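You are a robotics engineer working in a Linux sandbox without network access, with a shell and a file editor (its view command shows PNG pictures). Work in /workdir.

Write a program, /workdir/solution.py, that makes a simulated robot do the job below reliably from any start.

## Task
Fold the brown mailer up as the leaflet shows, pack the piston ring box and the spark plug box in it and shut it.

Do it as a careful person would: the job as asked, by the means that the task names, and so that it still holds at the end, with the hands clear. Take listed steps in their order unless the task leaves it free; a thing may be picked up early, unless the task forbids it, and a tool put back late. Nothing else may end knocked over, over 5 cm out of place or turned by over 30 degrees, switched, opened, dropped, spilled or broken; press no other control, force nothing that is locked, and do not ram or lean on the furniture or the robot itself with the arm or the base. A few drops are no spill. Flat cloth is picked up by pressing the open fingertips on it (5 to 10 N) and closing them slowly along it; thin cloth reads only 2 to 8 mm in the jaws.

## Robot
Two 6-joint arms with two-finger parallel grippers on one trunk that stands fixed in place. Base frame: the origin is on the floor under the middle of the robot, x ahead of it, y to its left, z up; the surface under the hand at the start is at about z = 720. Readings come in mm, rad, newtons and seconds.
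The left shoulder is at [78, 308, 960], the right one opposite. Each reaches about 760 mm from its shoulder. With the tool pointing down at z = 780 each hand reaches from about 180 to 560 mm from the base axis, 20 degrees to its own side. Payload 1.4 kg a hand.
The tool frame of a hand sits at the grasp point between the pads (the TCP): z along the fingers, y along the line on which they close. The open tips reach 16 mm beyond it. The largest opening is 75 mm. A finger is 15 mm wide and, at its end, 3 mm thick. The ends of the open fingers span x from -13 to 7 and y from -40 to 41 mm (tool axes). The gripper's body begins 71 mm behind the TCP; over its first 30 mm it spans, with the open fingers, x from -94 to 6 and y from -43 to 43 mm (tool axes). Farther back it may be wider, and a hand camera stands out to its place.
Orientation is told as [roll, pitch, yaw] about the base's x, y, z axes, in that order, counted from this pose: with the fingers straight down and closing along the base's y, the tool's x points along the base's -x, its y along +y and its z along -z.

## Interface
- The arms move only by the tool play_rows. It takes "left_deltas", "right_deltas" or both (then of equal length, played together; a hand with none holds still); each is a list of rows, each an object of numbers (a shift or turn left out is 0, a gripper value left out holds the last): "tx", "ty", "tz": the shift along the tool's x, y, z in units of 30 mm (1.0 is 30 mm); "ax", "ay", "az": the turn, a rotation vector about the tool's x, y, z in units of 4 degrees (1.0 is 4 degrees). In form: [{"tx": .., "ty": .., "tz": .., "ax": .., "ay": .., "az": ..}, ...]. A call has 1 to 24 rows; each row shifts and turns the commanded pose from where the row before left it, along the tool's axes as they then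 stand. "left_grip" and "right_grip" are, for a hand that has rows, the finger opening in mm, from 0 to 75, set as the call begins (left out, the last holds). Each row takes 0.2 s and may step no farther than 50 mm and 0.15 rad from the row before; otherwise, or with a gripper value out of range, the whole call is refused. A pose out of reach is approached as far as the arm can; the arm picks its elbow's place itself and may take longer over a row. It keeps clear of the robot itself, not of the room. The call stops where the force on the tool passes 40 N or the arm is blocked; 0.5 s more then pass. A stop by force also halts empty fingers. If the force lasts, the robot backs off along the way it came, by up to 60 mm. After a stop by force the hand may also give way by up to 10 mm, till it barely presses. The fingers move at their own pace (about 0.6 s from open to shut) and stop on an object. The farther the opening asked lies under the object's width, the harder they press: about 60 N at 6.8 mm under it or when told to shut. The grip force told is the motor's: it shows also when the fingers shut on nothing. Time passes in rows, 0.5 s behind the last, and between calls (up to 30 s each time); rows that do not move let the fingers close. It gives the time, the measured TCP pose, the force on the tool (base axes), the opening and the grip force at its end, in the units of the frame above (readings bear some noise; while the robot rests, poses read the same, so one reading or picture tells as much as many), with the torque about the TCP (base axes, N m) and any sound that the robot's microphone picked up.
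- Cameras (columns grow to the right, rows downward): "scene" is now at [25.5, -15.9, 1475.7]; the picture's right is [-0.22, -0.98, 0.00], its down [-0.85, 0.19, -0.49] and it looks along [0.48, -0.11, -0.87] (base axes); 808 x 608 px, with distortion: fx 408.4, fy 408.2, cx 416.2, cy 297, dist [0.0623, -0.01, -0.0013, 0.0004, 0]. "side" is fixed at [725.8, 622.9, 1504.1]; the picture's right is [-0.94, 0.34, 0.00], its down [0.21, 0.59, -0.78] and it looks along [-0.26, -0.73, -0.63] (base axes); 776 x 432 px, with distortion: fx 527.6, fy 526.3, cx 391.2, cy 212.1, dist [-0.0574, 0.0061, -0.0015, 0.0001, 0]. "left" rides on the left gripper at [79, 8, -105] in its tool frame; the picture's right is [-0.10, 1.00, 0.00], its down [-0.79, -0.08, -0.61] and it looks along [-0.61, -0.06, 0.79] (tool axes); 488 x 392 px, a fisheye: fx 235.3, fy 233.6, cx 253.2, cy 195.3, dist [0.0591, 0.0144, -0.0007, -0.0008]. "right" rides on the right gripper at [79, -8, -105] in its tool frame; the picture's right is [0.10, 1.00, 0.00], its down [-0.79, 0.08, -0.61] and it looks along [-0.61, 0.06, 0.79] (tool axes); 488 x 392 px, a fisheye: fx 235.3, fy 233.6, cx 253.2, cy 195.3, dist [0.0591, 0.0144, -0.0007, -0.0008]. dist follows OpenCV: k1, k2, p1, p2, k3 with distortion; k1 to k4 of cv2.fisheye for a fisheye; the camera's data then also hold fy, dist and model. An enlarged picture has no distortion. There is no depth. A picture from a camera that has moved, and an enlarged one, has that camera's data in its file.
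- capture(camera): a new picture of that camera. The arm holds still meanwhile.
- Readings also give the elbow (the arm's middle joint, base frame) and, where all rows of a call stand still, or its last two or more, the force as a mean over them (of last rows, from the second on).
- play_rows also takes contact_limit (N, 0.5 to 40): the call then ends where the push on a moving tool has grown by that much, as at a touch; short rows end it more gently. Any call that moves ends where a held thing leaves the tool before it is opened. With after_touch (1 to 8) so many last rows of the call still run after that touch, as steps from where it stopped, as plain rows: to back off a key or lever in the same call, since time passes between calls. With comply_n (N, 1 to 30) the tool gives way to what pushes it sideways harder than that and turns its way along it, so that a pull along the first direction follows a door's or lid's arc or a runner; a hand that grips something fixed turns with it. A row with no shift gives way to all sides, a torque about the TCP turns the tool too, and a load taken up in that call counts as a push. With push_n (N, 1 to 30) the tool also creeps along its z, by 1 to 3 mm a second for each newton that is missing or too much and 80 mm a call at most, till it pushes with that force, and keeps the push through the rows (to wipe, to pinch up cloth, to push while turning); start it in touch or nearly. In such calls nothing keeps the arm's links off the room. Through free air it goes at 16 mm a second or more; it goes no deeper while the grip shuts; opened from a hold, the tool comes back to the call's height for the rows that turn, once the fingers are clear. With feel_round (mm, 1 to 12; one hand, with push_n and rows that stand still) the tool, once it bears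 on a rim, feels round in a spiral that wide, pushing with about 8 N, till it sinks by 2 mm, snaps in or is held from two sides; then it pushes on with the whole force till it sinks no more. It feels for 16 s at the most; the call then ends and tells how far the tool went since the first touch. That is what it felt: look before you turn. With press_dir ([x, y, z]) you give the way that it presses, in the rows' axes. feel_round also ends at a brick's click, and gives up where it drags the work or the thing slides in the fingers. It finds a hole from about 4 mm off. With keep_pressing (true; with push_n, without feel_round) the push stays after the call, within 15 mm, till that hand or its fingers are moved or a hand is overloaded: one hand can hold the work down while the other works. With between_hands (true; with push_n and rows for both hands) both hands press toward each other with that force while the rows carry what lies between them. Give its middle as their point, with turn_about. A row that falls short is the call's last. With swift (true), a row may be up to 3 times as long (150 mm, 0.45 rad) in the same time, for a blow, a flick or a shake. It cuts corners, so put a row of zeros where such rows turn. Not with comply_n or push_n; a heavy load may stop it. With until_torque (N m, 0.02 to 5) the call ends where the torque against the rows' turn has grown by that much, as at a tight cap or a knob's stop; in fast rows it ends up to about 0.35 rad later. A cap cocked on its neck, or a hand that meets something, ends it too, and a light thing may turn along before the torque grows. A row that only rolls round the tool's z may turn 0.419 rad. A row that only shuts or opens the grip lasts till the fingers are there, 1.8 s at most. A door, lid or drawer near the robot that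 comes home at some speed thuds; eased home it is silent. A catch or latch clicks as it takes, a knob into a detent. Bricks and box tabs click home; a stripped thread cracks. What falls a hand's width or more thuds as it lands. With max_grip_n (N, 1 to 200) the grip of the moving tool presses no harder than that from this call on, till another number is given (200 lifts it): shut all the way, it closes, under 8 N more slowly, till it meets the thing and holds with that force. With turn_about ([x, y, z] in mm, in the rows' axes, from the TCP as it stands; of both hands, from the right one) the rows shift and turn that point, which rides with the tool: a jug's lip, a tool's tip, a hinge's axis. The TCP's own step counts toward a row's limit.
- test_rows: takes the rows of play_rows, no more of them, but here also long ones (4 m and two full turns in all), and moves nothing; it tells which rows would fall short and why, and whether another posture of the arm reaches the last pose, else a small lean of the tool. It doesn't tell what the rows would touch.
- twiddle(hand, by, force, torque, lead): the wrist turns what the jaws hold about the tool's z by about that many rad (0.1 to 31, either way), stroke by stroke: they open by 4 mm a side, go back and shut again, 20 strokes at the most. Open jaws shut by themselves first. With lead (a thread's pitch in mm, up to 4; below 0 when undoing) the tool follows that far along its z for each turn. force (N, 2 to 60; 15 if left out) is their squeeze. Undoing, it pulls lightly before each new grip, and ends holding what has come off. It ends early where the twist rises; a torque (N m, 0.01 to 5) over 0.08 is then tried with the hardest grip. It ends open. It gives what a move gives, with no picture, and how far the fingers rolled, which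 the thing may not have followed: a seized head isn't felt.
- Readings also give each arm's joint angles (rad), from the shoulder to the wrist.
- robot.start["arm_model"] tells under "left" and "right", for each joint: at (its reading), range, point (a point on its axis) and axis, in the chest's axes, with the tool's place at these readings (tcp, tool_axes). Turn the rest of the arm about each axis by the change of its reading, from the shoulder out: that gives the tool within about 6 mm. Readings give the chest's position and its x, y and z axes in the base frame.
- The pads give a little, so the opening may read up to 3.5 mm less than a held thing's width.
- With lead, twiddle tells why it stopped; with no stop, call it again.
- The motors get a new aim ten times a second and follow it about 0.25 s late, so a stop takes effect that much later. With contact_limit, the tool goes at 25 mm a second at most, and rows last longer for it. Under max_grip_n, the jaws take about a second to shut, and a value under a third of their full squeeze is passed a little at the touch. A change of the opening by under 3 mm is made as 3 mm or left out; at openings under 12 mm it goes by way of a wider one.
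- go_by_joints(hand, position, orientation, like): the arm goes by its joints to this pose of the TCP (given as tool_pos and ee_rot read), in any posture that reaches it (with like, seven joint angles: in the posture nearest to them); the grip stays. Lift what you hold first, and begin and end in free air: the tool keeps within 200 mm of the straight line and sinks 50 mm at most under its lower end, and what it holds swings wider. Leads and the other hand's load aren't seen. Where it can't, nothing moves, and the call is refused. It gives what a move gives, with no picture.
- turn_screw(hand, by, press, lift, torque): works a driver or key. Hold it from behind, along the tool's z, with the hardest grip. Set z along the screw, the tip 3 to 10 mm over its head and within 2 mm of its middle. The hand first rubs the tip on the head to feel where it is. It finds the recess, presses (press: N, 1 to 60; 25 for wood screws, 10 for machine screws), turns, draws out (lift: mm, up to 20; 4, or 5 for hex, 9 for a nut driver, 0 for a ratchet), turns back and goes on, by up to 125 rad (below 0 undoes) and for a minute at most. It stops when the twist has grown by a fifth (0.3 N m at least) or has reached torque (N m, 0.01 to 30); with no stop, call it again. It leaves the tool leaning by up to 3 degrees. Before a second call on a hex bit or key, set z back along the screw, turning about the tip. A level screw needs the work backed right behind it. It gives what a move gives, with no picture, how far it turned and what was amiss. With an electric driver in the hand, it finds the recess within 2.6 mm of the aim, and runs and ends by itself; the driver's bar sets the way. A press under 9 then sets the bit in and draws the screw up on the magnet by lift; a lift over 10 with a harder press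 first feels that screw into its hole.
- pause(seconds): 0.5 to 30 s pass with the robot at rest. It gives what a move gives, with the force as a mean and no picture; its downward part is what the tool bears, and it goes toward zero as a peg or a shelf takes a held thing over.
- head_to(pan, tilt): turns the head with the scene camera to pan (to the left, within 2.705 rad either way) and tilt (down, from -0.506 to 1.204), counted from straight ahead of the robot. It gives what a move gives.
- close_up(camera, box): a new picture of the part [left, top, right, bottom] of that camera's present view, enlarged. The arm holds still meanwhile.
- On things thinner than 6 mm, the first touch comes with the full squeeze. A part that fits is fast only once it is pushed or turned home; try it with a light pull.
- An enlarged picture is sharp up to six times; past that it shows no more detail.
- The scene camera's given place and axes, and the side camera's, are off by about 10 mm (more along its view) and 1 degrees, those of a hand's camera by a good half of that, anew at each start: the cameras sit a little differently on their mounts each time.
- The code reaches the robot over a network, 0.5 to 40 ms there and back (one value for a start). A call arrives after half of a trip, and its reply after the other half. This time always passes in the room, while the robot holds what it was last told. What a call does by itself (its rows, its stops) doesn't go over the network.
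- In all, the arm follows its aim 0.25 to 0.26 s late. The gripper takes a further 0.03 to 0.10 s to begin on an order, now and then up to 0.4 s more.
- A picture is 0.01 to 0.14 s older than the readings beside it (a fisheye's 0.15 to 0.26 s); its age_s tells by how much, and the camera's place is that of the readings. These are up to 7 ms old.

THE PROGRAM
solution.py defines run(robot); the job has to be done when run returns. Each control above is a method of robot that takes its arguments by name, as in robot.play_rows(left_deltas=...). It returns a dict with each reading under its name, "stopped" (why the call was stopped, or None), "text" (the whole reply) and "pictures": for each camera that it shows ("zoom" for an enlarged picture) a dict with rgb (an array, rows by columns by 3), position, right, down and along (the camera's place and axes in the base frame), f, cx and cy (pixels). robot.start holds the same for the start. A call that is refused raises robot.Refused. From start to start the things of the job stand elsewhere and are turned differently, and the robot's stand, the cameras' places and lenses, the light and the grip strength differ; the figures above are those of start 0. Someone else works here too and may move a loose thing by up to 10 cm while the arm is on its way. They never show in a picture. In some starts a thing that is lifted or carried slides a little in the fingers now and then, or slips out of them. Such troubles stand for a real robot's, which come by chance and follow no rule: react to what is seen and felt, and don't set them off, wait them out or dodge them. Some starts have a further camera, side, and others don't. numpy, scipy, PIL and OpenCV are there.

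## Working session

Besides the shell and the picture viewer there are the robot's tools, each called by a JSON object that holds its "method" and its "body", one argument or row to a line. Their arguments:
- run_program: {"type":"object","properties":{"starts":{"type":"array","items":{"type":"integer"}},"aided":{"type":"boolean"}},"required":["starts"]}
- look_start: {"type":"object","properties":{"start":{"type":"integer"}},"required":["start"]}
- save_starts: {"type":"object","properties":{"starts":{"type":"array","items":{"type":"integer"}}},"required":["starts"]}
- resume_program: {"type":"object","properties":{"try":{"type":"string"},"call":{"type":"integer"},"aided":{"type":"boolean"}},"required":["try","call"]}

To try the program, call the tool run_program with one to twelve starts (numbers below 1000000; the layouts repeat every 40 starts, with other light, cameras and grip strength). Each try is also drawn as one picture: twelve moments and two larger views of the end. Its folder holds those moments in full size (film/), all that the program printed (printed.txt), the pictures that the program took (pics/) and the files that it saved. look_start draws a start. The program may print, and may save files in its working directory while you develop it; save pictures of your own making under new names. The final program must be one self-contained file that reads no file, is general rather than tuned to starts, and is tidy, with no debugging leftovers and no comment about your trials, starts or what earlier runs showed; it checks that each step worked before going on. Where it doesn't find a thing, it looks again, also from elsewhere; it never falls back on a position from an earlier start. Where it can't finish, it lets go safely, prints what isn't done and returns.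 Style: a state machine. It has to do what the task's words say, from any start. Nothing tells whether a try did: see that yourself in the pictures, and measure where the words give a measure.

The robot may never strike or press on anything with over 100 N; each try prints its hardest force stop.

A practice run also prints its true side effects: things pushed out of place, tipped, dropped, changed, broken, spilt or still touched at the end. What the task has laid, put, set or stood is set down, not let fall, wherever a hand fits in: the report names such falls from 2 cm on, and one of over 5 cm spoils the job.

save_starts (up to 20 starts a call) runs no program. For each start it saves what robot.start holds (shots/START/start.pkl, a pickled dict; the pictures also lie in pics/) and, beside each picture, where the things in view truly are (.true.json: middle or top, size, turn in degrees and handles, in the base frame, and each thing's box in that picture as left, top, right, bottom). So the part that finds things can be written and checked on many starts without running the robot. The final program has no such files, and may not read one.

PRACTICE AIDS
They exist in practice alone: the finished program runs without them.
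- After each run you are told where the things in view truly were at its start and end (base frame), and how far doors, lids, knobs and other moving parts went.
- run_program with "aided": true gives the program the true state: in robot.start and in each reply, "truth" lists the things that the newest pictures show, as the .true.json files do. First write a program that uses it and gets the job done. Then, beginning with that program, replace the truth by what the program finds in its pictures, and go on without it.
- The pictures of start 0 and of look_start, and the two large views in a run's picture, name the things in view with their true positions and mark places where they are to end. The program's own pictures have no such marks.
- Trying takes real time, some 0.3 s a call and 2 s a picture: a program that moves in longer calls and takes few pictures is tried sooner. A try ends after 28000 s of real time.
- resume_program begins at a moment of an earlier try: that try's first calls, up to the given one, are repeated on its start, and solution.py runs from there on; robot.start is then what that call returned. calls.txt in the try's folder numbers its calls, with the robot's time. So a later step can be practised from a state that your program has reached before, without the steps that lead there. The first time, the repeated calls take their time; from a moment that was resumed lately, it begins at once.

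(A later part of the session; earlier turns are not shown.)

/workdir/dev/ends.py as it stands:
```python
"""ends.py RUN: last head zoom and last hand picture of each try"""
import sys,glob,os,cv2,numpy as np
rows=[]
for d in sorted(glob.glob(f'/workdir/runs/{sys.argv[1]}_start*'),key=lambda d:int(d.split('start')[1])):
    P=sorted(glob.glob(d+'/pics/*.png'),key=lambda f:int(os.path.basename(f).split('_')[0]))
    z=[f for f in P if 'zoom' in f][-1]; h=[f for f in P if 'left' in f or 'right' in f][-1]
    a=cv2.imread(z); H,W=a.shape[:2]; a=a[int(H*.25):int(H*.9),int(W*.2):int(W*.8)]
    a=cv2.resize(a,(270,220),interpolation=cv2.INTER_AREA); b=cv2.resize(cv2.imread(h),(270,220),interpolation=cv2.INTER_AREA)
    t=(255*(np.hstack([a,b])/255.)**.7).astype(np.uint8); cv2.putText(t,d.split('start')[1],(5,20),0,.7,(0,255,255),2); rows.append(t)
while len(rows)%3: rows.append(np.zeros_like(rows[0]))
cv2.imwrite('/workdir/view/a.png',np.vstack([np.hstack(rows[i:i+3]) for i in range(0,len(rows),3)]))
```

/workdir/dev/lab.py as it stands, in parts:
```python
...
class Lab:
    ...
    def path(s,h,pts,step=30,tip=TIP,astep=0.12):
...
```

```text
truly, at the end (base frame, mm): brown mailer middle [435.0, -23.0, 721.0], turned -87.0 degrees; piston ring box middle [446.0, 0.0, 731.0], turned 3.0 degrees; brown mailer inside top [439.0, -22.0, 723.0], turned -87.0 degrees; spark plug box middle [441.0, -55.0, 733.0], turned 2.0 degrees; lapping stick middle [420.0, -440.0, 729.0], turned -127.0 degrees; wire brush middle [332.0, -544.0, 740.0], turned -60.0 degrees; spark plug middle [177.0, -569.0, 728.0], turned -85.0 degrees; piston middle [488.0, -601.0, 743.0], turned -105.0 degrees; head nut middle [264.0, -723.0, 729.0], turned -135.0 degrees; brown mailer right wall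 top middle [439.0, -105.0, 781.0], turned to 81.6 degrees (shut 90.0, open 0.0); brown mailer right front ear middle [411.0, -107.0, 750.0], turned to 89.4 degrees (shut 90.0, open 0.0); steel rinsing cup middle [431.0, -728.0, 758.0], turned -135.0 degrees; head nut middle [246.0, -747.0, 729.0], turned -118.0 degrees; brown mailer right outer wall middle [440.0, -109.0, 751.0], turned to 89.6 degrees (shut 90.0, open 0.0); copper washer middle [293.0, -753.0, 725.0], turned -135.0 degrees; brown mailer right inner wall middle [439.0, -101.0, 753.0], turned to 97.6 degrees (shut 90.0, open 0.0)
truly, parts that move: brown mailer right back ear turns from 90 (shut) to 0 (open) degrees: 0 at the start, -23.9 to 148.8 on the way, 89.4 at the end; brown mailer back wall turns from 90 (shut) to 0 (open) degrees: -0 at the start, -0 to 146.5 on the way, 91.2 at the end; brown mailer right outer wall turns from 90 (shut) to 0 (open) degrees: -0 at the start, -0.9 to 90.4 on the way, 89.6 at the end; brown mailer right wall top turns from 90 (shut) to 0 (open) degrees: -0 at the start, -0.2 to 98.8 on the way, 81.6 at the end; brown mailer right front ear turns from 90 (shut) to 0 (open) degrees: -0 at the start, -12.8 to 149.9 on the way, 89.4 at the end; brown mailer front wall turns from 90 (shut) to 0 (open) degrees: 0 at the start, 0 to 142.6 on the way, 89.2 at the end; brown mailer right lid wing turns from 90 (shut) to 0 (open) degrees: 0 at the start, 0 to 145.4 on the way, 89 at the end; brown mailer right inner wall turns from 90 (shut) to 0 (open) degrees: -0 at the start, -0 to 112.4 on the way, 97.6 at the end
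Setback in pack: the piston ring box is not where it was
The mailer is folded, packed and shut.

start 36: the program ran to its end; ended at 1049 s after 553 calls; force stops 0; side effects: none; picture: runs/092_start36/film.png
truly, at the start (base frame, mm): brown mailer middle [254.0, -87.0, 721.0], turned -136.0 degrees; piston ring box middle [550.0, -40.0, 728.0], turned -100.0 degrees; brown mailer inside top [256.0, -90.0, 723.0], turned -136.0 degrees; spark plug box middle [429.0, 176.0, 730.0], turned -29.0 degrees; brown mailer back wall middle [309.0, -145.0, 721.0], turned to -0.0 degrees (shut 90.0, open 0.0); brown mailer left back ear middle [383.0, -72.0, 721.0], turned to 0.0 degrees (shut 90.0, open 0.0); brown mailer lid middle [363.0, -202.0, 721.0], turned to -0.0 degrees (shut 90.0, open 0.0); brown mailer right back ear middle [233.0, -216.0, 721.0], turned to 0.0 degrees (shut 90.0, open 0.0); brown mailer left outer wall middle [337.0, -7.0, 721.0], turned to -0.0 degrees (shut 90.0, open 0.0); brown mailer left lid wing middle [433.0, -135.0, 721.0], turned to 0.0 degrees (shut 90.0, open 0.0); brown mailer right outer wall middle [170.0, -167.0, 721.0], turned to -0.0 degrees (shut 90.0, open 0.0); brown mailer right lid wing middle [294.0, -268.0, 721.0], turned to 0.0 degrees (shut 90.0, open 0.0); brown mailer front wall middle [198.0, -30.0, 721.0], turned to 0.0 degrees (shut 90.0, open 0.0); brown mailer left wall top middle [361.0, 15.0, 721.0], turned to -0.0 degrees (shut 90.0, open 0.0); brown mailer left front ear middle [274.0, 42.0, 721.0], turned to -0.0 degrees (shut 90.0, open 0.0); brown mailer tuck flap middle [415.0, -255.0, 721.0], turned to -0.0 degrees (shut 90.0, open 0.0)
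truly, at the end (base frame, mm): brown mailer middle [414.0, 15.0, 721.0], turned -92.0 degrees; piston ring box middle [423.0, 36.0, 731.0], turned -3.0 degrees; brown mailer inside top [418.0, 15.0, 723.0], turned -92.0 degrees; spark plug box middle [417.0, -17.0, 733.0], turned -4.0 degrees; lapping stick middle [315.0, -405.0, 729.0], turned -127.0 degrees; wire brush middle [226.0, -509.0, 740.0], turned -60.0 degrees; piston middle [382.0, -566.0, 743.0], turned -105.0 degrees; spark plug middle [71.0, -533.0, 728.0], turned -85.0 degrees; steel rinsing cup middle [325.0, -693.0, 758.0], turned -135.0 degrees; leaflet middle [629.0, -441.0, 974.0], turned -136.0 degrees; head nut middle [158.0, -688.0, 729.0], turned -135.0 degrees; brown mailer left wall top middle [417.0, 98.0, 781.0], turned to 81.2 degrees (shut 90.0, open 0.0); copper washer middle [188.0, -718.0, 725.0], turned -135.0 degrees; brown mailer left front ear middle [388.0, 99.0, 750.0], turned to 89.4 degrees (shut 90.0, open 0.0); head nut middle [140.0, -711.0, 729.0], turned -118.0 degrees; brown mailer left outer wall middle [417.0, 101.0, 751.0], turned to 89.6 degrees (shut 90.0, open 0.0)
truly, parts that move: brown mailer back wall turns from 90 (shut) to 0 (open) degrees: -0 at the start, -0 to 146.6 on the way, 91.3 at the end; brown mailer left back ear turns from 90 (shut) to 0 (open) degrees: 0 at the start, -25.2 to 152.7 on the way, 89.4 at the end; brown mailer lid turns from 90 (shut) to 0 (open) degrees: -0 at the start, -3.8 to 91.5 on the way, 91.4 at the end; brown mailer right back ear turns from 90 (shut) to 0 (open) degrees: 0 at the start, -24.1 to 150.1 on the way, 89.4 at the end; brown mailer left outer wall turns from 90 (shut) to 0 (open) degrees: -0 at the start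, -3.9 to 90.4 on the way, 89.6 at the end; brown mailer left lid wing turns from 90 (shut) to 0 (open) degrees: 0 at the start, 0 to 153.1 on the way, 91.4 at the end; brown mailer right outer wall turns from 90 (shut) to 0 (open) degrees: -0 at the start, -0 to 90.4 on the way, 89.6 at the end; brown mailer right lid wing turns from 90 (shut) to 0 (open) degrees: 0 at the start, -0.4 to 148.9 on the way, 89 at the end
Setback in park: the piston ring box is not where it was
The mailer is folded, packed and shut.

start 37: the program ran to its end; ended at 1017 s after 520 calls; force stops 0; side effects: none; picture: runs/092_start37/film.png
truly, at the start (base frame, mm): brown mailer middle [322.0, -142.0, 721.0], turned -118.0 degrees; piston ring box middle [450.0, 192.0, 728.0], turned 157.0 degrees; brown mailer inside top [326.0, -144.0, 723.0], turned -118.0 degrees; spark plug box middle [540.0, -4.0, 730.0], turned 129.0 degrees; brown mailer back wall middle [393.0, -180.0, 721.0], turned to -0.0 degrees (shut 90.0, open 0.0); brown mailer right back ear middle [343.0, -271.0, 721.0], turned to 0.0 degrees (shut 90.0, open 0.0); brown mailer right outer wall middle [268.0, -244.0, 721.0], turned to -0.0 degrees (shut 90.0, open 0.0); brown mailer right wall top middle [253.0, -273.0, 721.0], turned to -0.0 degrees (shut 90.0, open 0.0); brown mailer lid middle [462.0, -216.0, 721.0], turned to -0.0 degrees (shut 90.0, open 0.0); brown mailer front wall middle [252.0, -105.0, 721.0], turned to 0.0 degrees (shut 90.0, open 0.0); brown mailer right lid wing middle [417.0, -301.0, 721.0], turned to 0.0 degrees (shut 90.0, open 0.0); brown mailer right front ear middle [204.0, -198.0, 721.0], turned to -0.0 degrees (shut 90.0, open 0.0); brown mailer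 right inner wall middle [238.0, -302.0, 721.0], turned to -0.0 degrees (shut 90.0, open 0.0); brown mailer left back ear middle [441.0, -87.0, 721.0], turned to 0.0 degrees (shut 90.0, open 0.0); brown mailer left outer wall middle [376.0, -40.0, 721.0], turned to -0.0 degrees (shut 90.0, open 0.0); brown mailer left lid wing middle [507.0, -132.0, 721.0], turned to 0.0 degrees (shut 90.0, open 0.0)
truly, at the end (base frame, mm): brown mailer middle [396.0, 3.0, 721.0], turned -92.0 degrees; piston ring box middle [403.0, 27.0, 731.0], turned 179.0 degrees; brown mailer inside top [400.0, 3.0, 723.0], turned -92.0 degrees; spark plug box middle [399.0, -31.0, 733.0], turned 178.0 degrees; lapping stick middle [314.0, -405.0, 729.0], turned -127.0 degrees; wire brush middle [226.0, -509.0, 740.0], turned -60.0 degrees; piston middle [382.0, -566.0, 743.0], turned -105.0 degrees; spark plug middle [71.0, -533.0, 728.0], turned -85.0 degrees; steel rinsing cup middle [325.0, -693.0, 758.0], turned -135.0 degrees; leaflet middle [626.0, -447.0, 974.0], turned -135.0 degrees; head nut middle [158.0, -688.0, 729.0], turned -135.0 degrees; copper washer middle [187.0, -718.0, 725.0], turned -135.0 degrees; brown mailer right wall top middle [393.0, -80.0, 781.0], turned to 80.9 degrees (shut 90.0, open 0.0); head nut middle [140.0, -711.0, 729.0], turned -118.0 degrees; brown mailer right front ear middle [364.0, -79.0, 750.0], turned to 89.4 degrees (shut 90.0, open 0.0); brown mailer right outer wall middle [392.0, -83.0, 751.0], turned to 89.6 degrees (shut 90.0, open 0.0)
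truly, parts that move: brown mailer back wall turns from 90 (shut) to 0 (open) degrees: -0 at the start, -0 to 146.8 on the way, 91.2 at the end; brown mailer right back ear turns from 90 (shut) to 0 (open) degrees: 0 at the start, -24.6 to 150.6 on the way, 89.4 at the end; brown mailer right outer wall turns from 90 (shut) to 0 (open) degrees: -0 at the start, -0 to 90.4 on the way, 89.6 at the end; brown mailer right wall top turns from 90 (shut) to 0 (open) degrees: -0 at the start, -0.2 to 98.9 on the way, 80.9 at the end; brown mailer lid turns from 90 (shut) to 0 (open) degrees: -0 at the start, -3.5 to 91.5 on the way, 91.5 at the end; brown mailer front wall turns from 90 (shut) to 0 (open) degrees: 0 at the start, 0 to 135.3 on the way, 89.2 at the end; brown mailer right lid wing turns from 90 (shut) to 0 (open) degrees: 0 at the start, -0.4 to 149.1 on the way, 89 at the end; brown mailer right front ear turns from 90 (shut) to 0 (open) degrees: -0 at the start, -1.1 to 149.1 on the way, 89.4 at the end
Setback in park: the spark plug box is not where it was
The mailer is folded, packed and shut.

start 38: the program ran to its end; ended at 1013 s after 512 calls; force stops 0; side effects: none; picture: runs/092_start38/film.png
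truly, at the start (base frame, mm): brown mailer middle [330.0, -79.0, 721.0], turned -170.0 degrees; piston ring box middle [549.0, 133.0, 728.0], turned -158.0 degrees; brown mailer inside top [330.0, -83.0, 723.0], turned -170.0 degrees; spark plug box middle [445.0, 209.0, 730.0], turned -99.0 degrees; brown mailer back wall middle [344.0, -158.0, 721.0], turned to 0.0 degrees (shut 90.0, open 0.0); brown mailer front wall middle [316.0, 0.0, 721.0], turned to 0.0 degrees (shut 90.0, open 0.0); brown mailer right outer wall middle [216.0, -99.0, 721.0], turned to -0.0 degrees (shut 90.0, open 0.0); brown mailer right back ear middle [241.0, -175.0, 721.0], turned to 0.0 degrees (shut 90.0, open 0.0); brown mailer left outer wall middle [443.0, -58.0, 721.0], turned to -0.0 degrees (shut 90.0, open 0.0); brown mailer right front ear middle [213.0, -20.0, 721.0], turned to -0.0 degrees (shut 90.0, open 0.0); brown mailer left back ear middle [446.0, -138.0, 721.0], turned to 0.0 degrees (shut 90.0, open 0.0); brown mailer right wall top middle [184.0, -105.0, 721.0], turned to 0.0 degrees (shut 90.0, open 0.0); brown mailer lid middle [358.0, -235.0, 721.0], turned to -0.0 degrees (shut 90.0, open 0.0); brown mailer left front ear middle [419.0, 17.0, 721.0], turned to -0.0 degrees (shut 90.0, open 0.0); brown mailer left wall top middle [476.0, -53.0, 721.0], turned to -0.0 degrees (shut 90.0, open 0.0); brown mailer right lid wing middle [263.0, -252.0, 721.0], turned to 0.0 degrees (shut 90.0, open 0.0)
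truly, at the end (base frame, mm): brown mailer middle [396.0, 13.0, 721.0], turned -94.0 degrees; piston ring box middle [404.0, 35.0, 731.0], turned 175.0 degrees; brown mailer inside top [400.0, 12.0, 723.0], turned -94.0 degrees; spark plug box middle [399.0, -21.0, 733.0], turned -5.0 degrees; wire brush middle [262.0, -474.0, 740.0], turned -60.0 degrees; lapping stick middle [342.0, -380.0, 729.0], turned -129.0 degrees; piston middle [417.0, -530.0, 743.0], turned -105.0 degrees; spark plug middle [107.0, -498.0, 728.0], turned -85.0 degrees; steel rinsing cup middle [361.0, -658.0, 758.0], turned -135.0 degrees; head nut middle [193.0, -653.0, 729.0], turned -135.0 degrees; copper washer middle [223.0, -682.0, 725.0], turned -135.0 degrees; head nut middle [175.0, -676.0, 729.0], turned -118.0 degrees; copper washer middle [207.0, -706.0, 725.0], turned -135.0 degrees; steel nut dish middle [177.0, -700.0, 732.0], turned -130.0 degrees; leaflet middle [653.0, -412.0, 974.0], turned -130.0 degrees; brown mailer left wall top middle [401.0, 95.0, 781.0], turned to 80.9 degrees (shut 90.0, open 0.0)
truly, parts that move: brown mailer back wall turns from 90 (shut) to 0 (open) degrees: 0 at the start, 0 to 146.4 on the way, 91.2 at the end; brown mailer front wall turns from 90 (shut) to 0 (open) degrees: 0 at the start, 0 to 140.6 on the way, 89.2 at the end; brown mailer right outer wall turns from 90 (shut) to 0 (open) degrees: -0 at the start, -0 to 90.4 on the way, 89.6 at the end; brown mailer right back ear turns from 90 (shut) to 0 (open) degrees: 0 at the start, -23.6 to 149.7 on the way, 89.4 at the end; brown mailer left outer wall turns from 90 (shut) to 0 (open) degrees: -0 at the start, -3 to 90.4 on the way, 89.6 at the end; brown mailer right front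 ear turns from 90 (shut) to 0 (open) degrees: -0 at the start, -8.5 to 150.9 on the way, 89.4 at the end; brown mailer left back ear turns from 90 (shut) to 0 (open) degrees: 0 at the start, -24.4 to 152.4 on the way, 89.4 at the end; brown mailer right wall top turns from 90 (shut) to 0 (open) degrees: 0 at the start, -0.2 to 98.8 on the way, 81.1 at the end
The mailer is folded, packed and shut.

start 39: the program ran to its end; ended at 1029 s after 515 calls; force stops 0; side effects: none; picture: runs/092_start39/film.png
truly, at the start (base frame, mm): brown mailer middle [243.0, -170.0, 721.0], turned -133.0 degrees; piston ring box middle [468.0, -55.0, 728.0], turned -15.0 degrees; brown mailer inside top [246.0, -172.0, 723.0], turned -133.0 degrees; spark plug box middle [404.0, 115.0, 730.0], turned 119.0 degrees; brown mailer tuck flap middle [415.0, -328.0, 721.0], turned to -0.0 degrees (shut 90.0, open 0.0); brown mailer lid middle [360.0, -277.0, 721.0], turned to -0.0 degrees (shut 90.0, open 0.0); lapping stick middle [350.0, -440.0, 729.0], turned -127.0 degrees; brown mailer right lid wing middle [295.0, -348.0, 721.0], turned to 0.0 degrees (shut 90.0, open 0.0); brown mailer left lid wing middle [425.0, -207.0, 721.0], turned to 0.0 degrees (shut 90.0, open 0.0); brown mailer back wall middle [302.0, -224.0, 721.0], turned to -0.0 degrees (shut 90.0, open 0.0); brown mailer right back ear middle [230.0, -300.0, 721.0], turned to 0.0 degrees (shut 90.0, open 0.0); brown mailer left back ear middle [372.0, -146.0, 721.0], turned to 0.0 degrees (shut 90.0, open 0.0); leaflet middle [674.0, -476.0, 974.0], turned -135.0 degrees; wire brush middle [262.0, -544.0, 740.0], turned -60.0 degrees; piston middle [417.0, -601.0, 743.0], turned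 -105.0 degrees; brown mailer right outer wall middle [165.0, -254.0, 721.0], turned to -0.0 degrees (shut 90.0, open 0.0)
truly, at the end (base frame, mm): brown mailer middle [402.0, 9.0, 721.0], turned -88.0 degrees; piston ring box middle [406.0, 33.0, 731.0], turned 0.0 degrees; brown mailer inside top [406.0, 9.0, 723.0], turned -88.0 degrees; spark plug box middle [408.0, -23.0, 733.0], turned -179.0 degrees; lapping stick middle [350.0, -440.0, 729.0], turned -127.0 degrees; wire brush middle [262.0, -544.0, 740.0], turned -60.0 degrees; piston middle [417.0, -601.0, 743.0], turned -105.0 degrees; spark plug middle [107.0, -569.0, 728.0], turned -85.0 degrees; steel rinsing cup middle [361.0, -728.0, 758.0], turned -135.0 degrees; head nut middle [193.0, -723.0, 729.0], turned -135.0 degrees; brown mailer left wall top middle [400.0, 92.0, 781.0], turned to 81.9 degrees (shut 90.0, open 0.0); brown mailer left front ear middle [371.0, 91.0, 750.0], turned to 89.4 degrees (shut 90.0, open 0.0); brown mailer left outer wall middle [399.0, 95.0, 751.0], turned to 89.6 degrees (shut 90.0, open 0.0); brown mailer left inner wall middle [400.0, 88.0, 753.0], turned to 97.4 degrees (shut 90.0, open 0.0); brown mailer left lid wing middle [401.0, 83.0, 757.0], turned to 91.5 degrees (shut 90.0, open 0.0); copper washer middle [223.0, -753.0, 725.0], turned -135.0 degrees
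truly, parts that move: brown mailer tuck flap turns from 90 (shut) to 0 (open) degrees: -0 at the start, -0 to 132.5 on the way, 88.1 at the end; brown mailer lid turns from 90 (shut) to 0 (open) degrees: -0 at the start, -3.9 to 91.5 on the way, 91.5 at the end; brown mailer right lid wing turns from 90 (shut) to 0 (open) degrees: 0 at the start, -0.1 to 149.2 on the way, 89 at the end; brown mailer left lid wing turns from 90 (shut) to 0 (open) degrees: 0 at the start, 0 to 154 on the way, 91.5 at the end; brown mailer back wall turns from 90 (shut) to 0 (open) degrees: -0 at the start, -0 to 146.4 on the way, 91.2 at the end; brown mailer right back ear turns from 90 (shut) to 0 (open) degrees: 0 at the start, -23.7 to 148.4 on the way, 89.4 at the end; brown mailer left back ear turns from 90 (shut) to 0 (open) degrees: 0 at the start, -24.2 to 150 on the way, 89.4 at the end; brown mailer right outer wall turns from 90 (shut) to 0 (open) degrees: -0 at the start, -0 to 90.2 on the way, 89.6 at the end
Setback in drag: left hand out of reach, approached as far as the arm can: row 23 (row 23: the arm would meet the robot's body; short by 6.0 mm and 0.017 rad)
The mailer is folded, packed and shut.
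```

```bash
cd /workdir; md5sum solution.py; python3 dev/ends.py 092; grep -n "stopped\|force" runs/092_start34/calls.txt | head; wc -l runs/092_start34/calls.txt; head -3 runs/092_start34/calls.txt
```

```text
19958e1836bef90f24e4e7a4ab8e8aab  solution.py
688 runs/092_start34/calls.txt
1 1.4 s go_by_joints
2 2.8 s go_by_joints
3 3.9 s head_to
```

View /workdir/view/a.png

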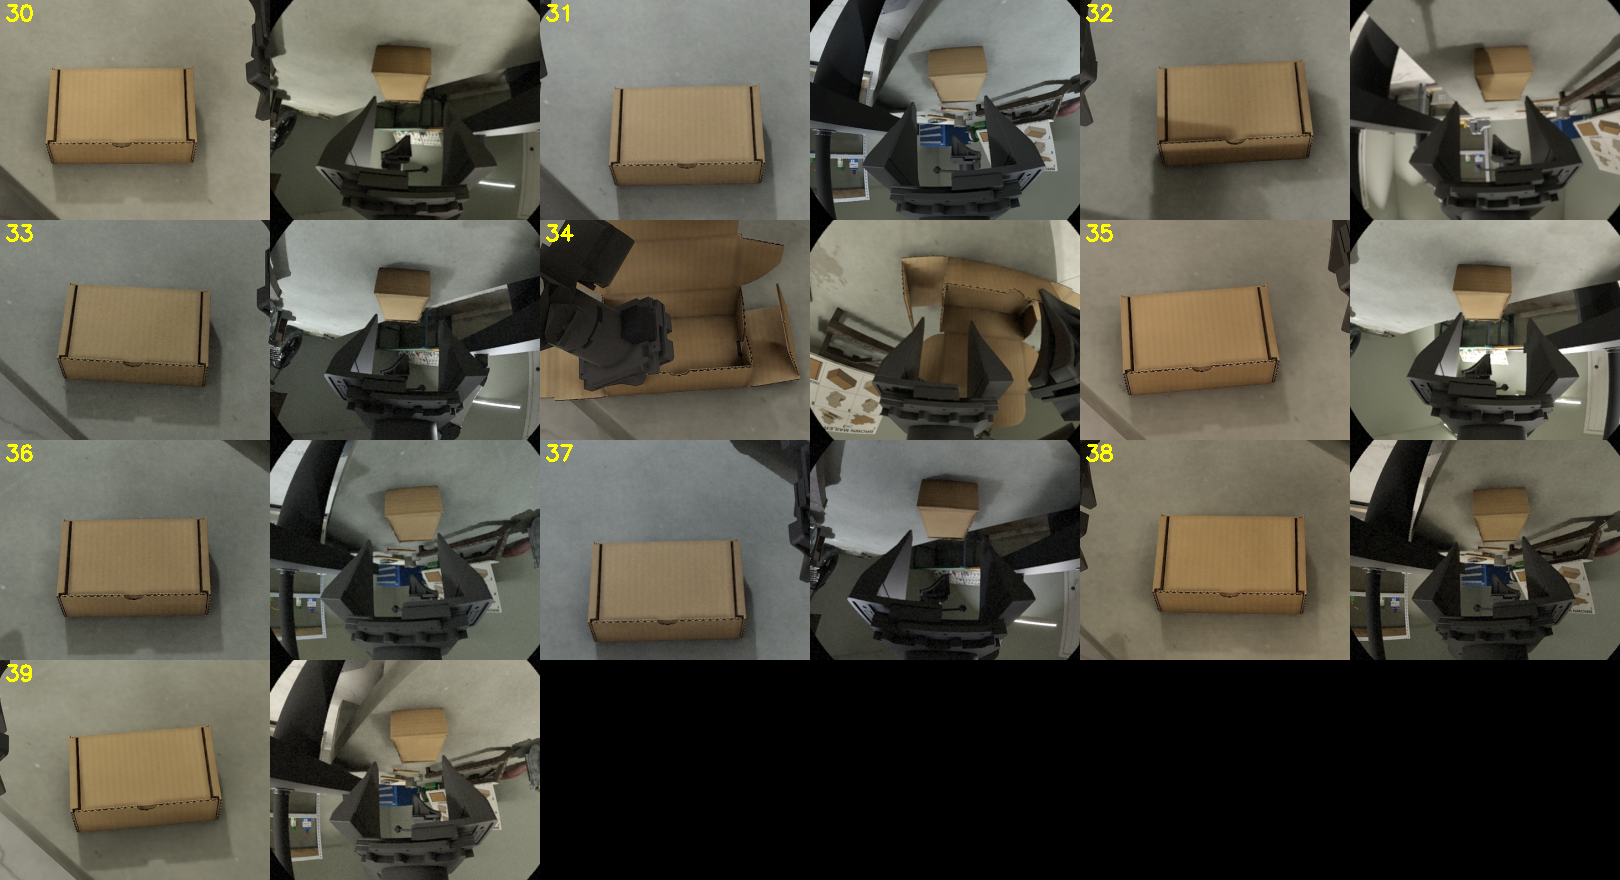

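```bash
cd /workdir; cat > dev/zooms.py <<'E'
"""zooms.py RUNDIR FROM TO [kinds] [cols] [step]"""
import sys,glob,os,cv2,numpy as np
d='/workdir/runs/'+sys.argv[1]; a,b=int(sys.argv[2]),int(sys.argv[3]); kinds=(sys.argv[4] if len(sys.argv)>4 else 'zoom').split(','); cols=int(sys.argv[5]) if len(sys.argv)>5 else 4
n=lambda f:int(os.path.basename(f).split('_')[0])
P=[f for f in sorted(glob.glob(d+'/pics/*.png'),key=n) if a<=n(f)<=b and any(k in os.path.basename(f) for k in kinds)][::int(sys.argv[6]) if len(sys.argv)>6 else 1]
w=1500//cols; T=[]
for f in P:
    t=(255*(cv2.resize(cv2.imread(f),(w,w*3//4),interpolation=cv2.INTER_AREA)/255.)**.7).astype(np.uint8); cv2.putText(t,os.path.basename(f)[:-4],(5,20),0,.6,(0,255,255),2); T.append(t)
while len(T)%cols: T.append(np.zeros_like(T[0]))
cv2.imwrite('/workdir/view/a.png',np.vstack([np.hstack(T[i:i+cols]) for i in range(0,len(T),cols)])); print(len(P))
E
ls runs/092_start32/pics | grep png | tail -32 | tr '\n' ' '; python3 dev/zooms.py 092_start32 440 600 zoom 4
```

```text
357_zoom.png 360_right.png 369_zoom.png 371_left.png 377_zoom.png 406_zoom.png 409_zoom.png 410_zoom.png 411_zoom.png 413_left.png 424_left.png 440_zoom.png 441_zoom.png 442_zoom.png 444_left.png 451_left.png 467_zoom.png 468_zoom.png 471_right.png 479_left.png 494_zoom.png 496_left.png 497_zoom.png 507_zoom.png 513_left.png 521_zoom.png 523_right.png 531_zoom.png 537_zoom.png 539_left.png 562_zoom.png 563_left.png 12
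```

View /workdir/view/a.png

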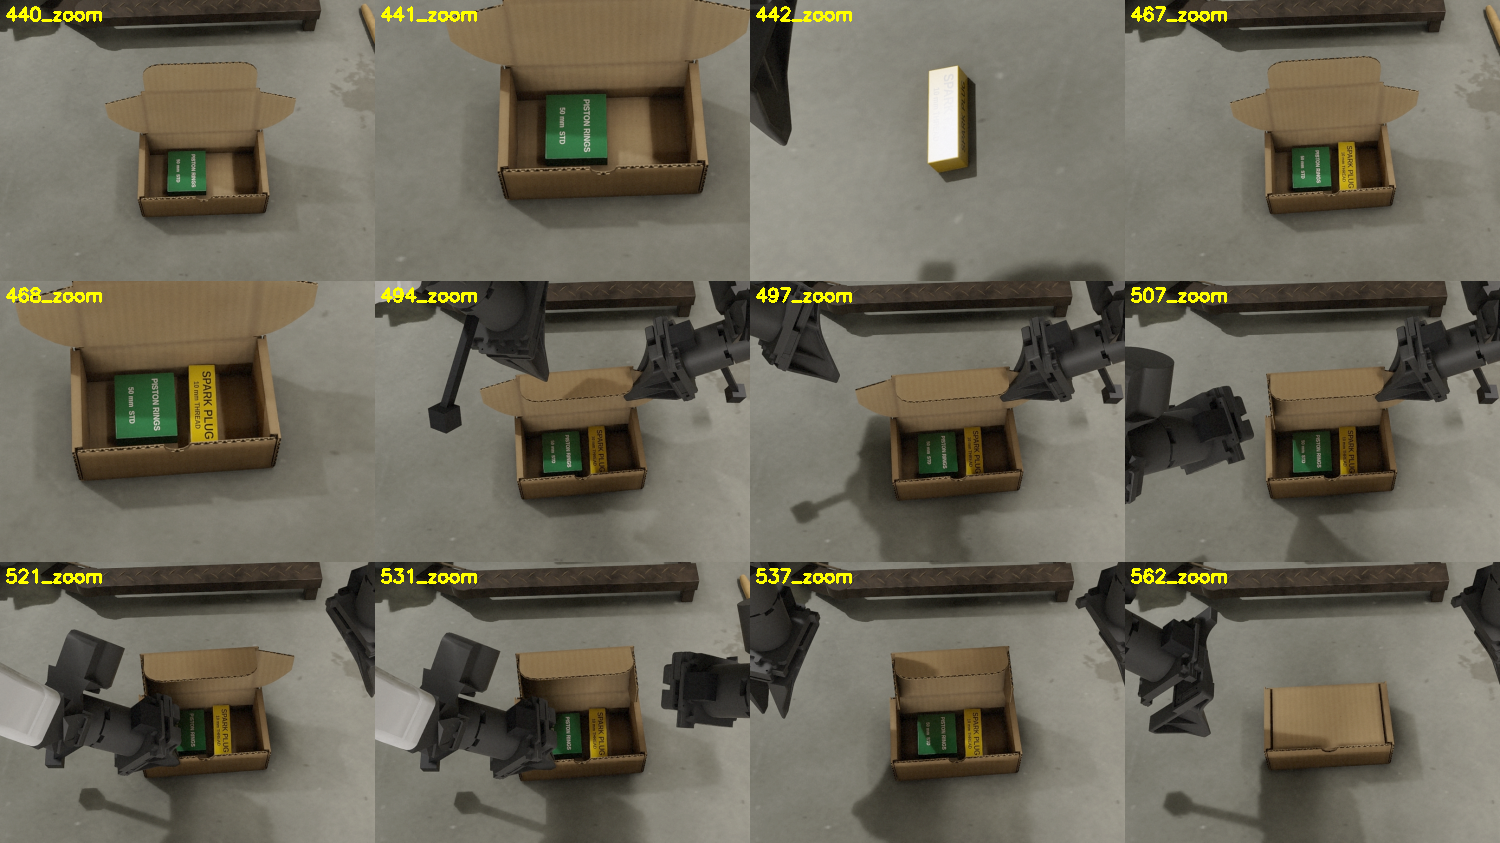

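```bash
cd /workdir; ls runs/092_start34/pics | grep png | sort -n | awk -F_ '$1>270' | tr '\n' ' '; python3 dev/zooms.py 092_start34 300 520 zoom,right 5
```

```text
273_left.png 277_right.png 284_zoom.png 286_right.png 293_zoom.png 298_left.png 305_zoom.png 307_right.png 311_zoom.png 313_right.png 320_zoom.png 346_zoom.png 347_zoom.png 348_zoom.png 351_left.png 360_zoom.png 362_right.png 366_zoom.png 369_right.png 445_zoom.png 446_zoom.png 447_zoom.png 450_left.png 456_zoom.png 464_zoom.png 465_zoom.png 468_left.png 476_zoom.png 478_right.png 482_zoom.png 485_right.png 545_zoom.png 546_zoom.png 547_zoom.png 551_left.png 558_zoom.png 565_zoom.png 566_zoom.png 569_left.png 576_zoom.png 579_right.png 583_zoom.png 585_right.png 645_zoom.png 646_zoom.png 647_zoom.png 651_left.png 656_zoom.png 663_zoom.png 664_zoom.png 667_left.png 675_zoom.png 677_right.png 681_zoom.png 684_right.png 22
```

View /workdir/view/a.png

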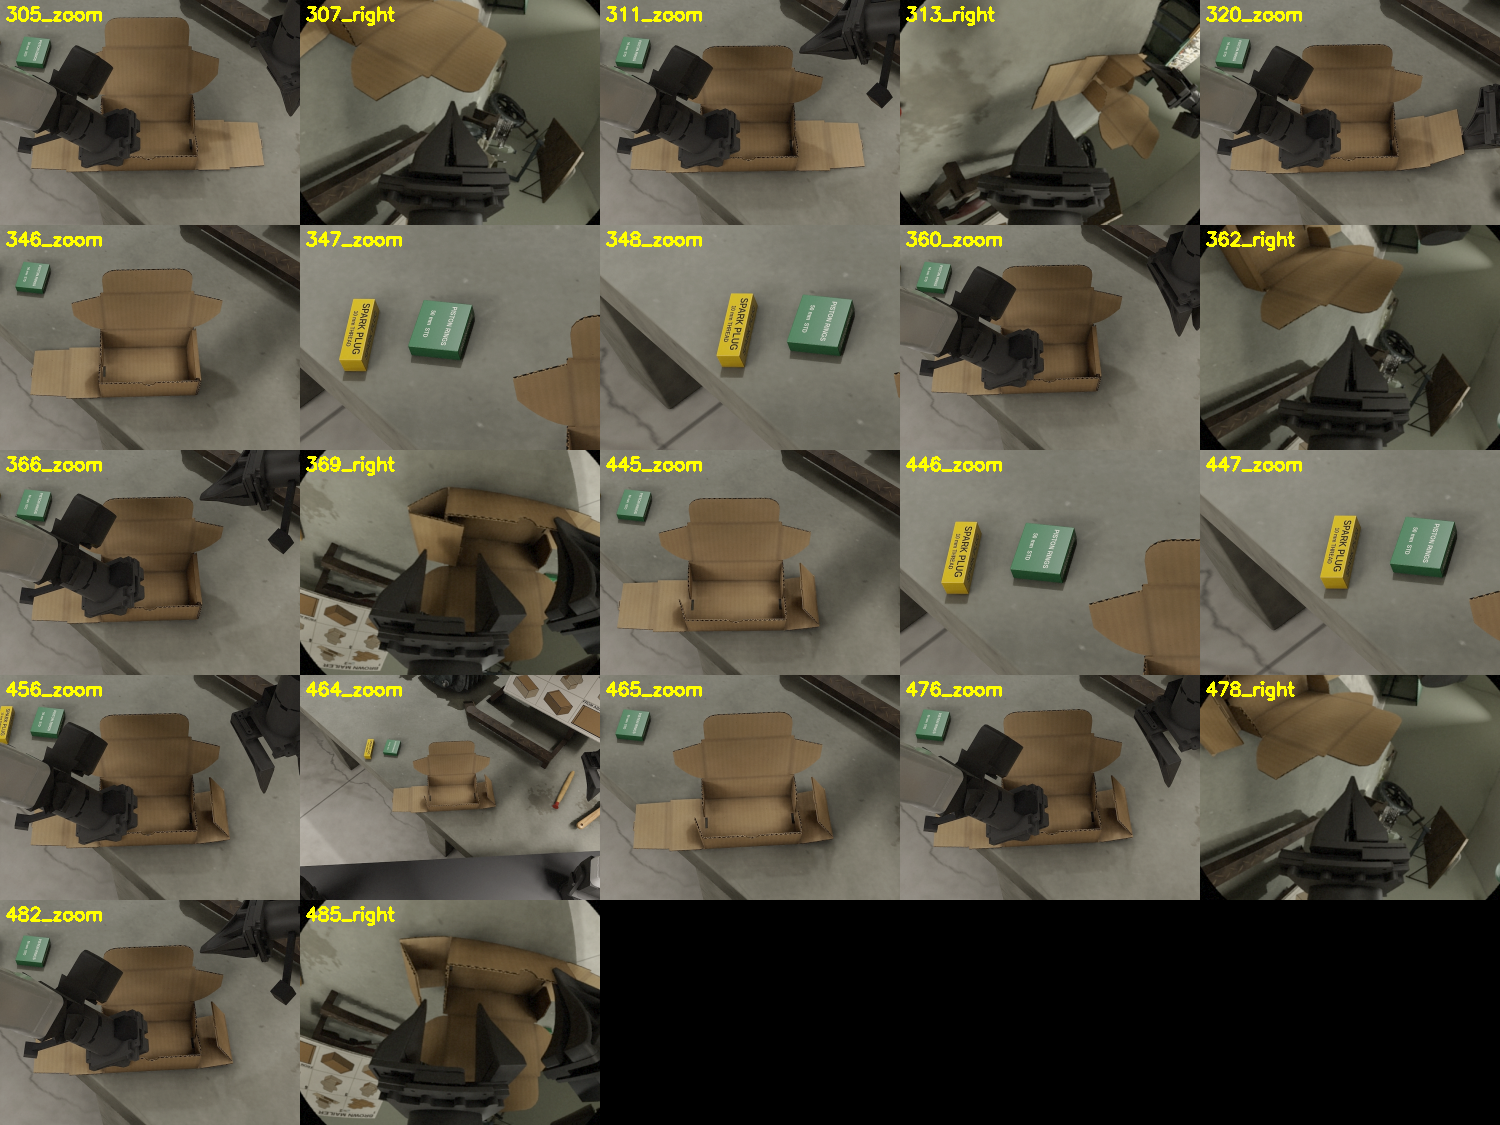

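```bash
cd /workdir; cp solution.py solution_092_final.py.bak
cat dev/wrap.py; sed -n 284,318p runs/092_start34/calls.txt | tr '\n' ';'; ls -d runs/08[3-9]*/state.pkl runs/090*/state.pkl | tr '\n' ' '
```

```text
import sys,os,pickle,glob,time,types,json
sys.path.insert(0,'/workdir/dev')
import lab as OLD
np.set_printoptions(precision=1,suppress=True,linewidth=200)
LONG={v:k for k,v in OLD.SHORT.items()}
class Tap:
    "counts calls, keeps truth, saves pictures with their context"
    def __init__(s,robot,n=0): s.r=robot; s.Refused=robot.Refused; s.start=robot.start; s.n=n; s.fresh={}; s.job=None; s.last=robot.start
    def __getattr__(s,name):
        def f(**kw):
            s.n+=1; r=getattr(s.r,name)(**kw)
            for l in r['text'].split('\n'):
                if any(w in l for w in('sound','heard','out of reach','click','thud')): print(f'   [{s.n}] TEXT',l[:200])
            if r.get('stopped'): print(f'   [{s.n}] STOP',r['stopped'])
            if 'left_tool_pos' in r: s.last=r
            if name=='play_rows' and s.job:
              for a in [a for a in s.job.arms.values() if a.name+'_deltas' in kw]:
                a.read(r); A=s.job.mailer.axes if s.job.mailer else np.eye(3); o=s.job.mailer.centre if s.job.mailer else 0
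                with open('log.txt','a') as fh: print(f"[{s.n}] {a.name[0]} n{len(kw[a.name+'_deltas'])} goal",(a.goal.point-o)@A,'ff',a.goal.force@A,'miss',a.miss()@A,'rot',np.degrees(turn_vector(a.goal.axes@a.spot().axes.T))@A,'F',np.array(r[a.name+'_ft_force'])@A,'g',a.gap,r[a.name+'_grip_force'],'oF',round(r[s.job.other(a).name+'_ft_force'][2]),'| lead',np.degrees(a.lead),'lack',np.degrees(a.wanted-a.joints()),file=fh)
            if r.get('pictures') and name in('capture','close_up'):
                s.fresh={t['name']:t for t in r.get('truth',[])}
                for k,c in r['pictures'].items():
                    j=s.job; c=dict(c); c['rgb']=cv2.imencode('.png',c['rgb'])[1]
                    with open('data.pkl','ab') as fh: pickle.dump(dict(n=s.n,name=name,kw=kw,pic=c,truth=s.fresh,state=j.state,job=freeze(j)),fh)
            return r
        return f
class P(pickle.Pickler):
    def persistent_id(s,o):
        if isinstance(o,Tap): return 'tap'
        if isinstance(o,type) and globals().get(o.__name__) is o and o.__module__==Tap.__module__: return 'C'+o.__name__
def freeze(o):
    import io,copyreg
    def enc(x,memo):
        if id(x) in memo: return memo[id(x)]
        if isinstance(x,Tap): return None
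        if type(x).__module__==Tap.__module__:
            d=memo[id(x)]={'__class':type(x).__name__}; d.update({k:enc(v,memo) for k,v in vars(x).items()}); return d
        if type(x) is dict: return {k:(np.zeros(v.shape[:2]+(0,),np.uint8) if k=='rgb' else enc(v,memo)) for k,v in x.items()}
        if type(x) in(list,tuple): return type(x)(enc(v,memo) for v in x)
        return x
    return pickle.dumps(enc(o,{}))
def thaw(b):
    def dec(x,memo):
        if id(x) in memo: return memo[id(x)]
        if type(x) is dict and '__class' in x:
            o=memo[id(x)]=object.__new__(globals()[x['__class']]); o.__dict__.update({k:dec(v,memo) for k,v in x.items() if k!='__class'}); return o
        if type(x) is dict: return {k:dec(v,memo) for k,v in x.items()}
        if type(x) in(list,tuple): return type(x)(dec(v,memo) for v in x)
        return x
    return dec(pickle.loads(b),{})
def angles_text(A): return ' '.join(f"{OLD.SHORT[k]}={v:.0f}" for k,v in A.items() if abs(v)>1.5)
def overlay(view,state,k=1.0):
    im=cv2.resize((255*(view.given.picture['rgb'][...,::-1]/255.)**.7).astype(np.uint8),None,fx=k,fy=k,interpolation=cv2.INTER_CUBIC)
    e=view.edges(state); a=view.agreement(e)
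    for u,f,g,dk in zip(e.pixels,e.free,a,e.dark): cv2.circle(im,tuple(((u+.5)*k*8-4).astype(int)),10 if dk else 6,((0,255,0) if f else (255,255,0)) if g>.5 else ((0,0,255) if f else (255,0,255)),-1,cv2.LINE_AA,3)
    return im
def truth_text(s,compare=False):
    T=s.robot.fresh; m=T.get('brown mailer'); A={k:T['brown mailer '+k]['now'] for k in NAMES[1:] if 'brown mailer '+k in T}; B=s.mailer.angles
    t=f"box {m['centre'][0]:.0f},{m['centre'][1]:.0f},{m['centre'][2]-721:.0f} {m['yaw']:.0f} t{m['tilt']} | " if m else ''
    if not T: return f"est {s.mailer.centre[0]:.0f},{s.mailer.centre[1]:.0f} {s.mailer.yaw:.0f} | "+angles_text(B)
    for k in ('piston ring box','spark plug box'):
        if m and k in T and np.linalg.norm(np.subtract(T[k]['centre'],m['centre']))<160: t+=f"{k[:5]} {(np.subtract(T[k]['centre'],(*m['centre'][:2],720))@about(Z,m['yaw']))} {wrapped(T[k]['yaw']-m['yaw']-90,180):.0f} | "
    if A.get('left inner wall',0)>90 and A.get('right inner wall',0)>90: A={k:v for k,v in A.items() if k.split()[-1] in('lid','wing','flap') or k in('front wall','back wall')}
    return t+' '.join(f"{OLD.SHORT[k]}={v:.0f}"+(f"[{B[k]:.0f}]" if compare and abs(B[k]-v)>(1.5 if k in('back wall','front wall') else 5) else '') for k,v in A.items() if abs(v)>2.5 or compare and abs(B[k]-v)>5)
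def explain(s,view,needed=GOOD_SHARE,guesses=(None,),orig=Watcher.explain,fit=Belief.fit):
    got=[]; Belief.fit=lambda b,v,g=None:got.append(fit(b,v,g)) or got[-1]; a=view.arm
    def tip(st): tcp,ax=links(a.name,view.joints+arm_error(st,a.name))[:2]; return mailer_of(st).from_base(tcp+ax@TIP)
    old=s.belief.state.copy()
    if a: old[SLACK[a.name]]=np.degrees(a.offset)-old[ZEROS[a.name]]
    ok=orig(s,view,needed,guesses); Belief.fit=fit; st,_,share=max(got,key=lambda g:g[2])
    cv2.imwrite(f"v{s.robot.n:03d}_{s.state}_{a.name if a else 'scene'}.jpg",overlay(view,st,1.5 if a else 1))
    if a:
        t=f"[{s.robot.n}] sight {a.name[0]} {share:.2f} corr {tip(st)-tip(old)}"
        if not ok or abs(tip(st)-tip(old)).max()>7: print(t)
        else: print(t,file=open('log.txt','a'))
    else: print(f"[{s.robot.n}] LOOK {share:.2f}",truth_text(s,True) if s.mailer else '')
    return ok
Watcher.explain=explain
def peek(s,tag='',side=False):
    if OPTS['mode']!='aid': return
    if side and not hasattr(s,'sidecam'): s.sidecam={k:v for k,v in s.call('capture',camera='side')['pictures']['side'].items() if k!='rgb'}
    if side:
        u=OLD.project(s.sidecam,s.mailer.to_base(vec(0,0,50)))[0]; h=60; im=s.call('close_up',camera='side',box=[int(u[0]-h*1.33),int(u[1]-h),int(u[0]+h*1.33),int(u[1]+h)])['pictures']['zoom']['rgb']
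    else: im=s.head_view(s.mailer.to_base(vec(0,10,40)),150).given.picture['rgb']
    cv2.imwrite(f"v{s.robot.n:03d}_{tag}_peek.jpg",im[...,::-1]); print(f'[{s.robot.n}] peek {tag}',truth_text(s))
Job.peek=peek
def tell(s,arm,tag=''):
    m=s.mailer; print(f'   [{s.robot.n}] {tag} {arm.name[0]} goal',m.from_base(arm.goal.point),'miss',arm.miss()@m.axes,'F',np.array(s.robot.last[arm.name+'_ft_force'])@m.axes,'gap',arm.gap,s.robot.last.get(arm.name+'_grip_force'))
Job.tell=tell
exec(open('/workdir/dev/exp.py').read())
def patch(job):
    for p,b in zip(job.parcels,(-19,34)): p.berth=b
    job.setbacks=Counter()
    job.clicks=getattr(job,'clicks',0); job.stage=getattr(job,'stage',job.state if job.state in STAGES else STAGES[0])
    for a in job.arms.values():
        a.adrift=getattr(a,'adrift',False)
        if not hasattr(a,'slack'): a.slack=BACKLASH*np.clip(a.lead/PLAY,-1,1)
def run(robot):
    import builtins
    def quiet(*a,file=None):
        t=' '.join(map(str,a))
        if file: return builtins.print(t,file=file)
        with open('trace.txt','a') as f: builtins.print(t,file=f)
        if OPTS.get('quiet') is None or t.startswith(('Setback','Not done','The ')): builtins.print(f'[{tap.n}] '*t.startswith('Setback')+t)
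    globals().update(print=quiet,PATIENCE=int(OPTS.get('patience',0)))
    if OPTS['src']:
        src=glob.glob(f"/workdir/runs/{OPTS['src']}*")[0]; job=thaw(pickle.load(open(src+'/state.pkl','rb'))[OPTS['call']]); tap=job.robot=Tap(robot,OPTS['call']); patch(job)
        if OPTS['state']: job.state=OPTS['state']
        if 'target' in OPTS: x,y,a=eval(OPTS['target']); job.target=Mailer(vec(x,y,720),a)
    else:
        tap=Tap(robot); job=Job(tap)
    tap.job=job; hist={}; step=type(job).step
    def logged(s):
        hist[tap.n]=freeze(s); pickle.dump(hist,open('state.pkl','wb'))
        stamp=f"{time.strftime('%H:%M:%S')} t={tap.last['clock']:.0f} cpu={time.process_time():.0f}"
        if s.state==OPTS.get('stop'): print(f'== [{tap.n}] stop before',s.state,stamp); raise SystemExit
        if s.state=='park' and tap.n<40: print('edge',bearing(s.edge[0]).round(1),round(s.edge[1]),'target',s.target.centre,[(p.centre.round(),round(p.yaw)) for p in s.parcels])
        print(f'== [{tap.n}]',s.state,stamp); return step(s)
    type(job).step=logged
    try: job.run()
    except SystemExit: pass
    builtins.print('END',tap.n,job.state,time.strftime('%H:%M:%S'),f'cpu={time.process_time():.0f}')
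Job.note=lambda s,*a:print(f'   [{s.robot.n}]',*a)
if OPTS.get('blind'):
    def wide(s,orig=Watcher.wide_views):
        for v in islice(orig(s),1,None):
            T=s.robot.fresh; cv2.imwrite(f"v{s.robot.n:03d}_lookout.jpg",v.given.picture['rgb'][...,::-1])
            for p in s.parcels:
                f,sc=search_parcel(v,v.camera(s.belief.state),p); print('lookout',v.arm.name,p.name,round(sc,2),None if f.centre is None else f.centre,T.get(p.name,{}).get('centre'))
            yield v
    Watcher.wide_views=wide
284 592.5 s play_rows;285 593.2 s play_rows;286 594.5 s play_rows;287 596.0 s play_rows;288 596.8 s play_rows;289 597.5 s play_rows;290 598.2 s play_rows;291 599.1 s play_rows;292 600.2 s play_rows;293 602.6 s play_rows;294 603.7 s play_rows;295 606.0 s play_rows;296 606.8 s go_by_joints;297 610.6 s play_rows;298 611.3 s go_by_joints;299 612.0 s go_by_joints;300 615.8 s play_rows;301 616.6 s go_by_joints;302 616.6 s close_up;303 617.4 s close_up;304 617.7 s close_up;305 620.5 s play_rows;306 624.2 s play_rows;307 624.6 s capture;308 626.4 s play_rows;309 627.2 s play_rows;310 627.9 s play_rows;311 628.6 s play_rows;312 631.2 s play_rows;313 632.5 s play_rows;314 633.2 s play_rows;315 633.2 s close_up;316 637.6 s play_rows;317 638.1 s capture;318 639.6 s play_rows;runs/083_start22/state.pkl runs/084_start22/state.pkl runs/085_start11/state.pkl runs/085_start15/state.pkl runs/085_start16/state.pkl runs/085_start17/state.pkl runs/085_start18/state.pkl runs/085_start23/state.pkl runs/085_start24/state.pkl runs/085_start25/state.pkl runs/085_start26/state.pkl runs/085_start28/state.pkl runs/085_start52/state.pkl runs/085_start62/state.pkl runs/086_start28/state.pkl runs/088_start42/state.pkl runs/088_start67/state.pkl runs/089_start16/state.pkl runs/089_start3/state.pkl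 runs/089_start42/state.pkl runs/089_start49/state.pkl runs/090_start3/state.pkl runs/090_start42/state.pkl runs/090_start56/state.pkl runs/090_start83/state.pkl 
```

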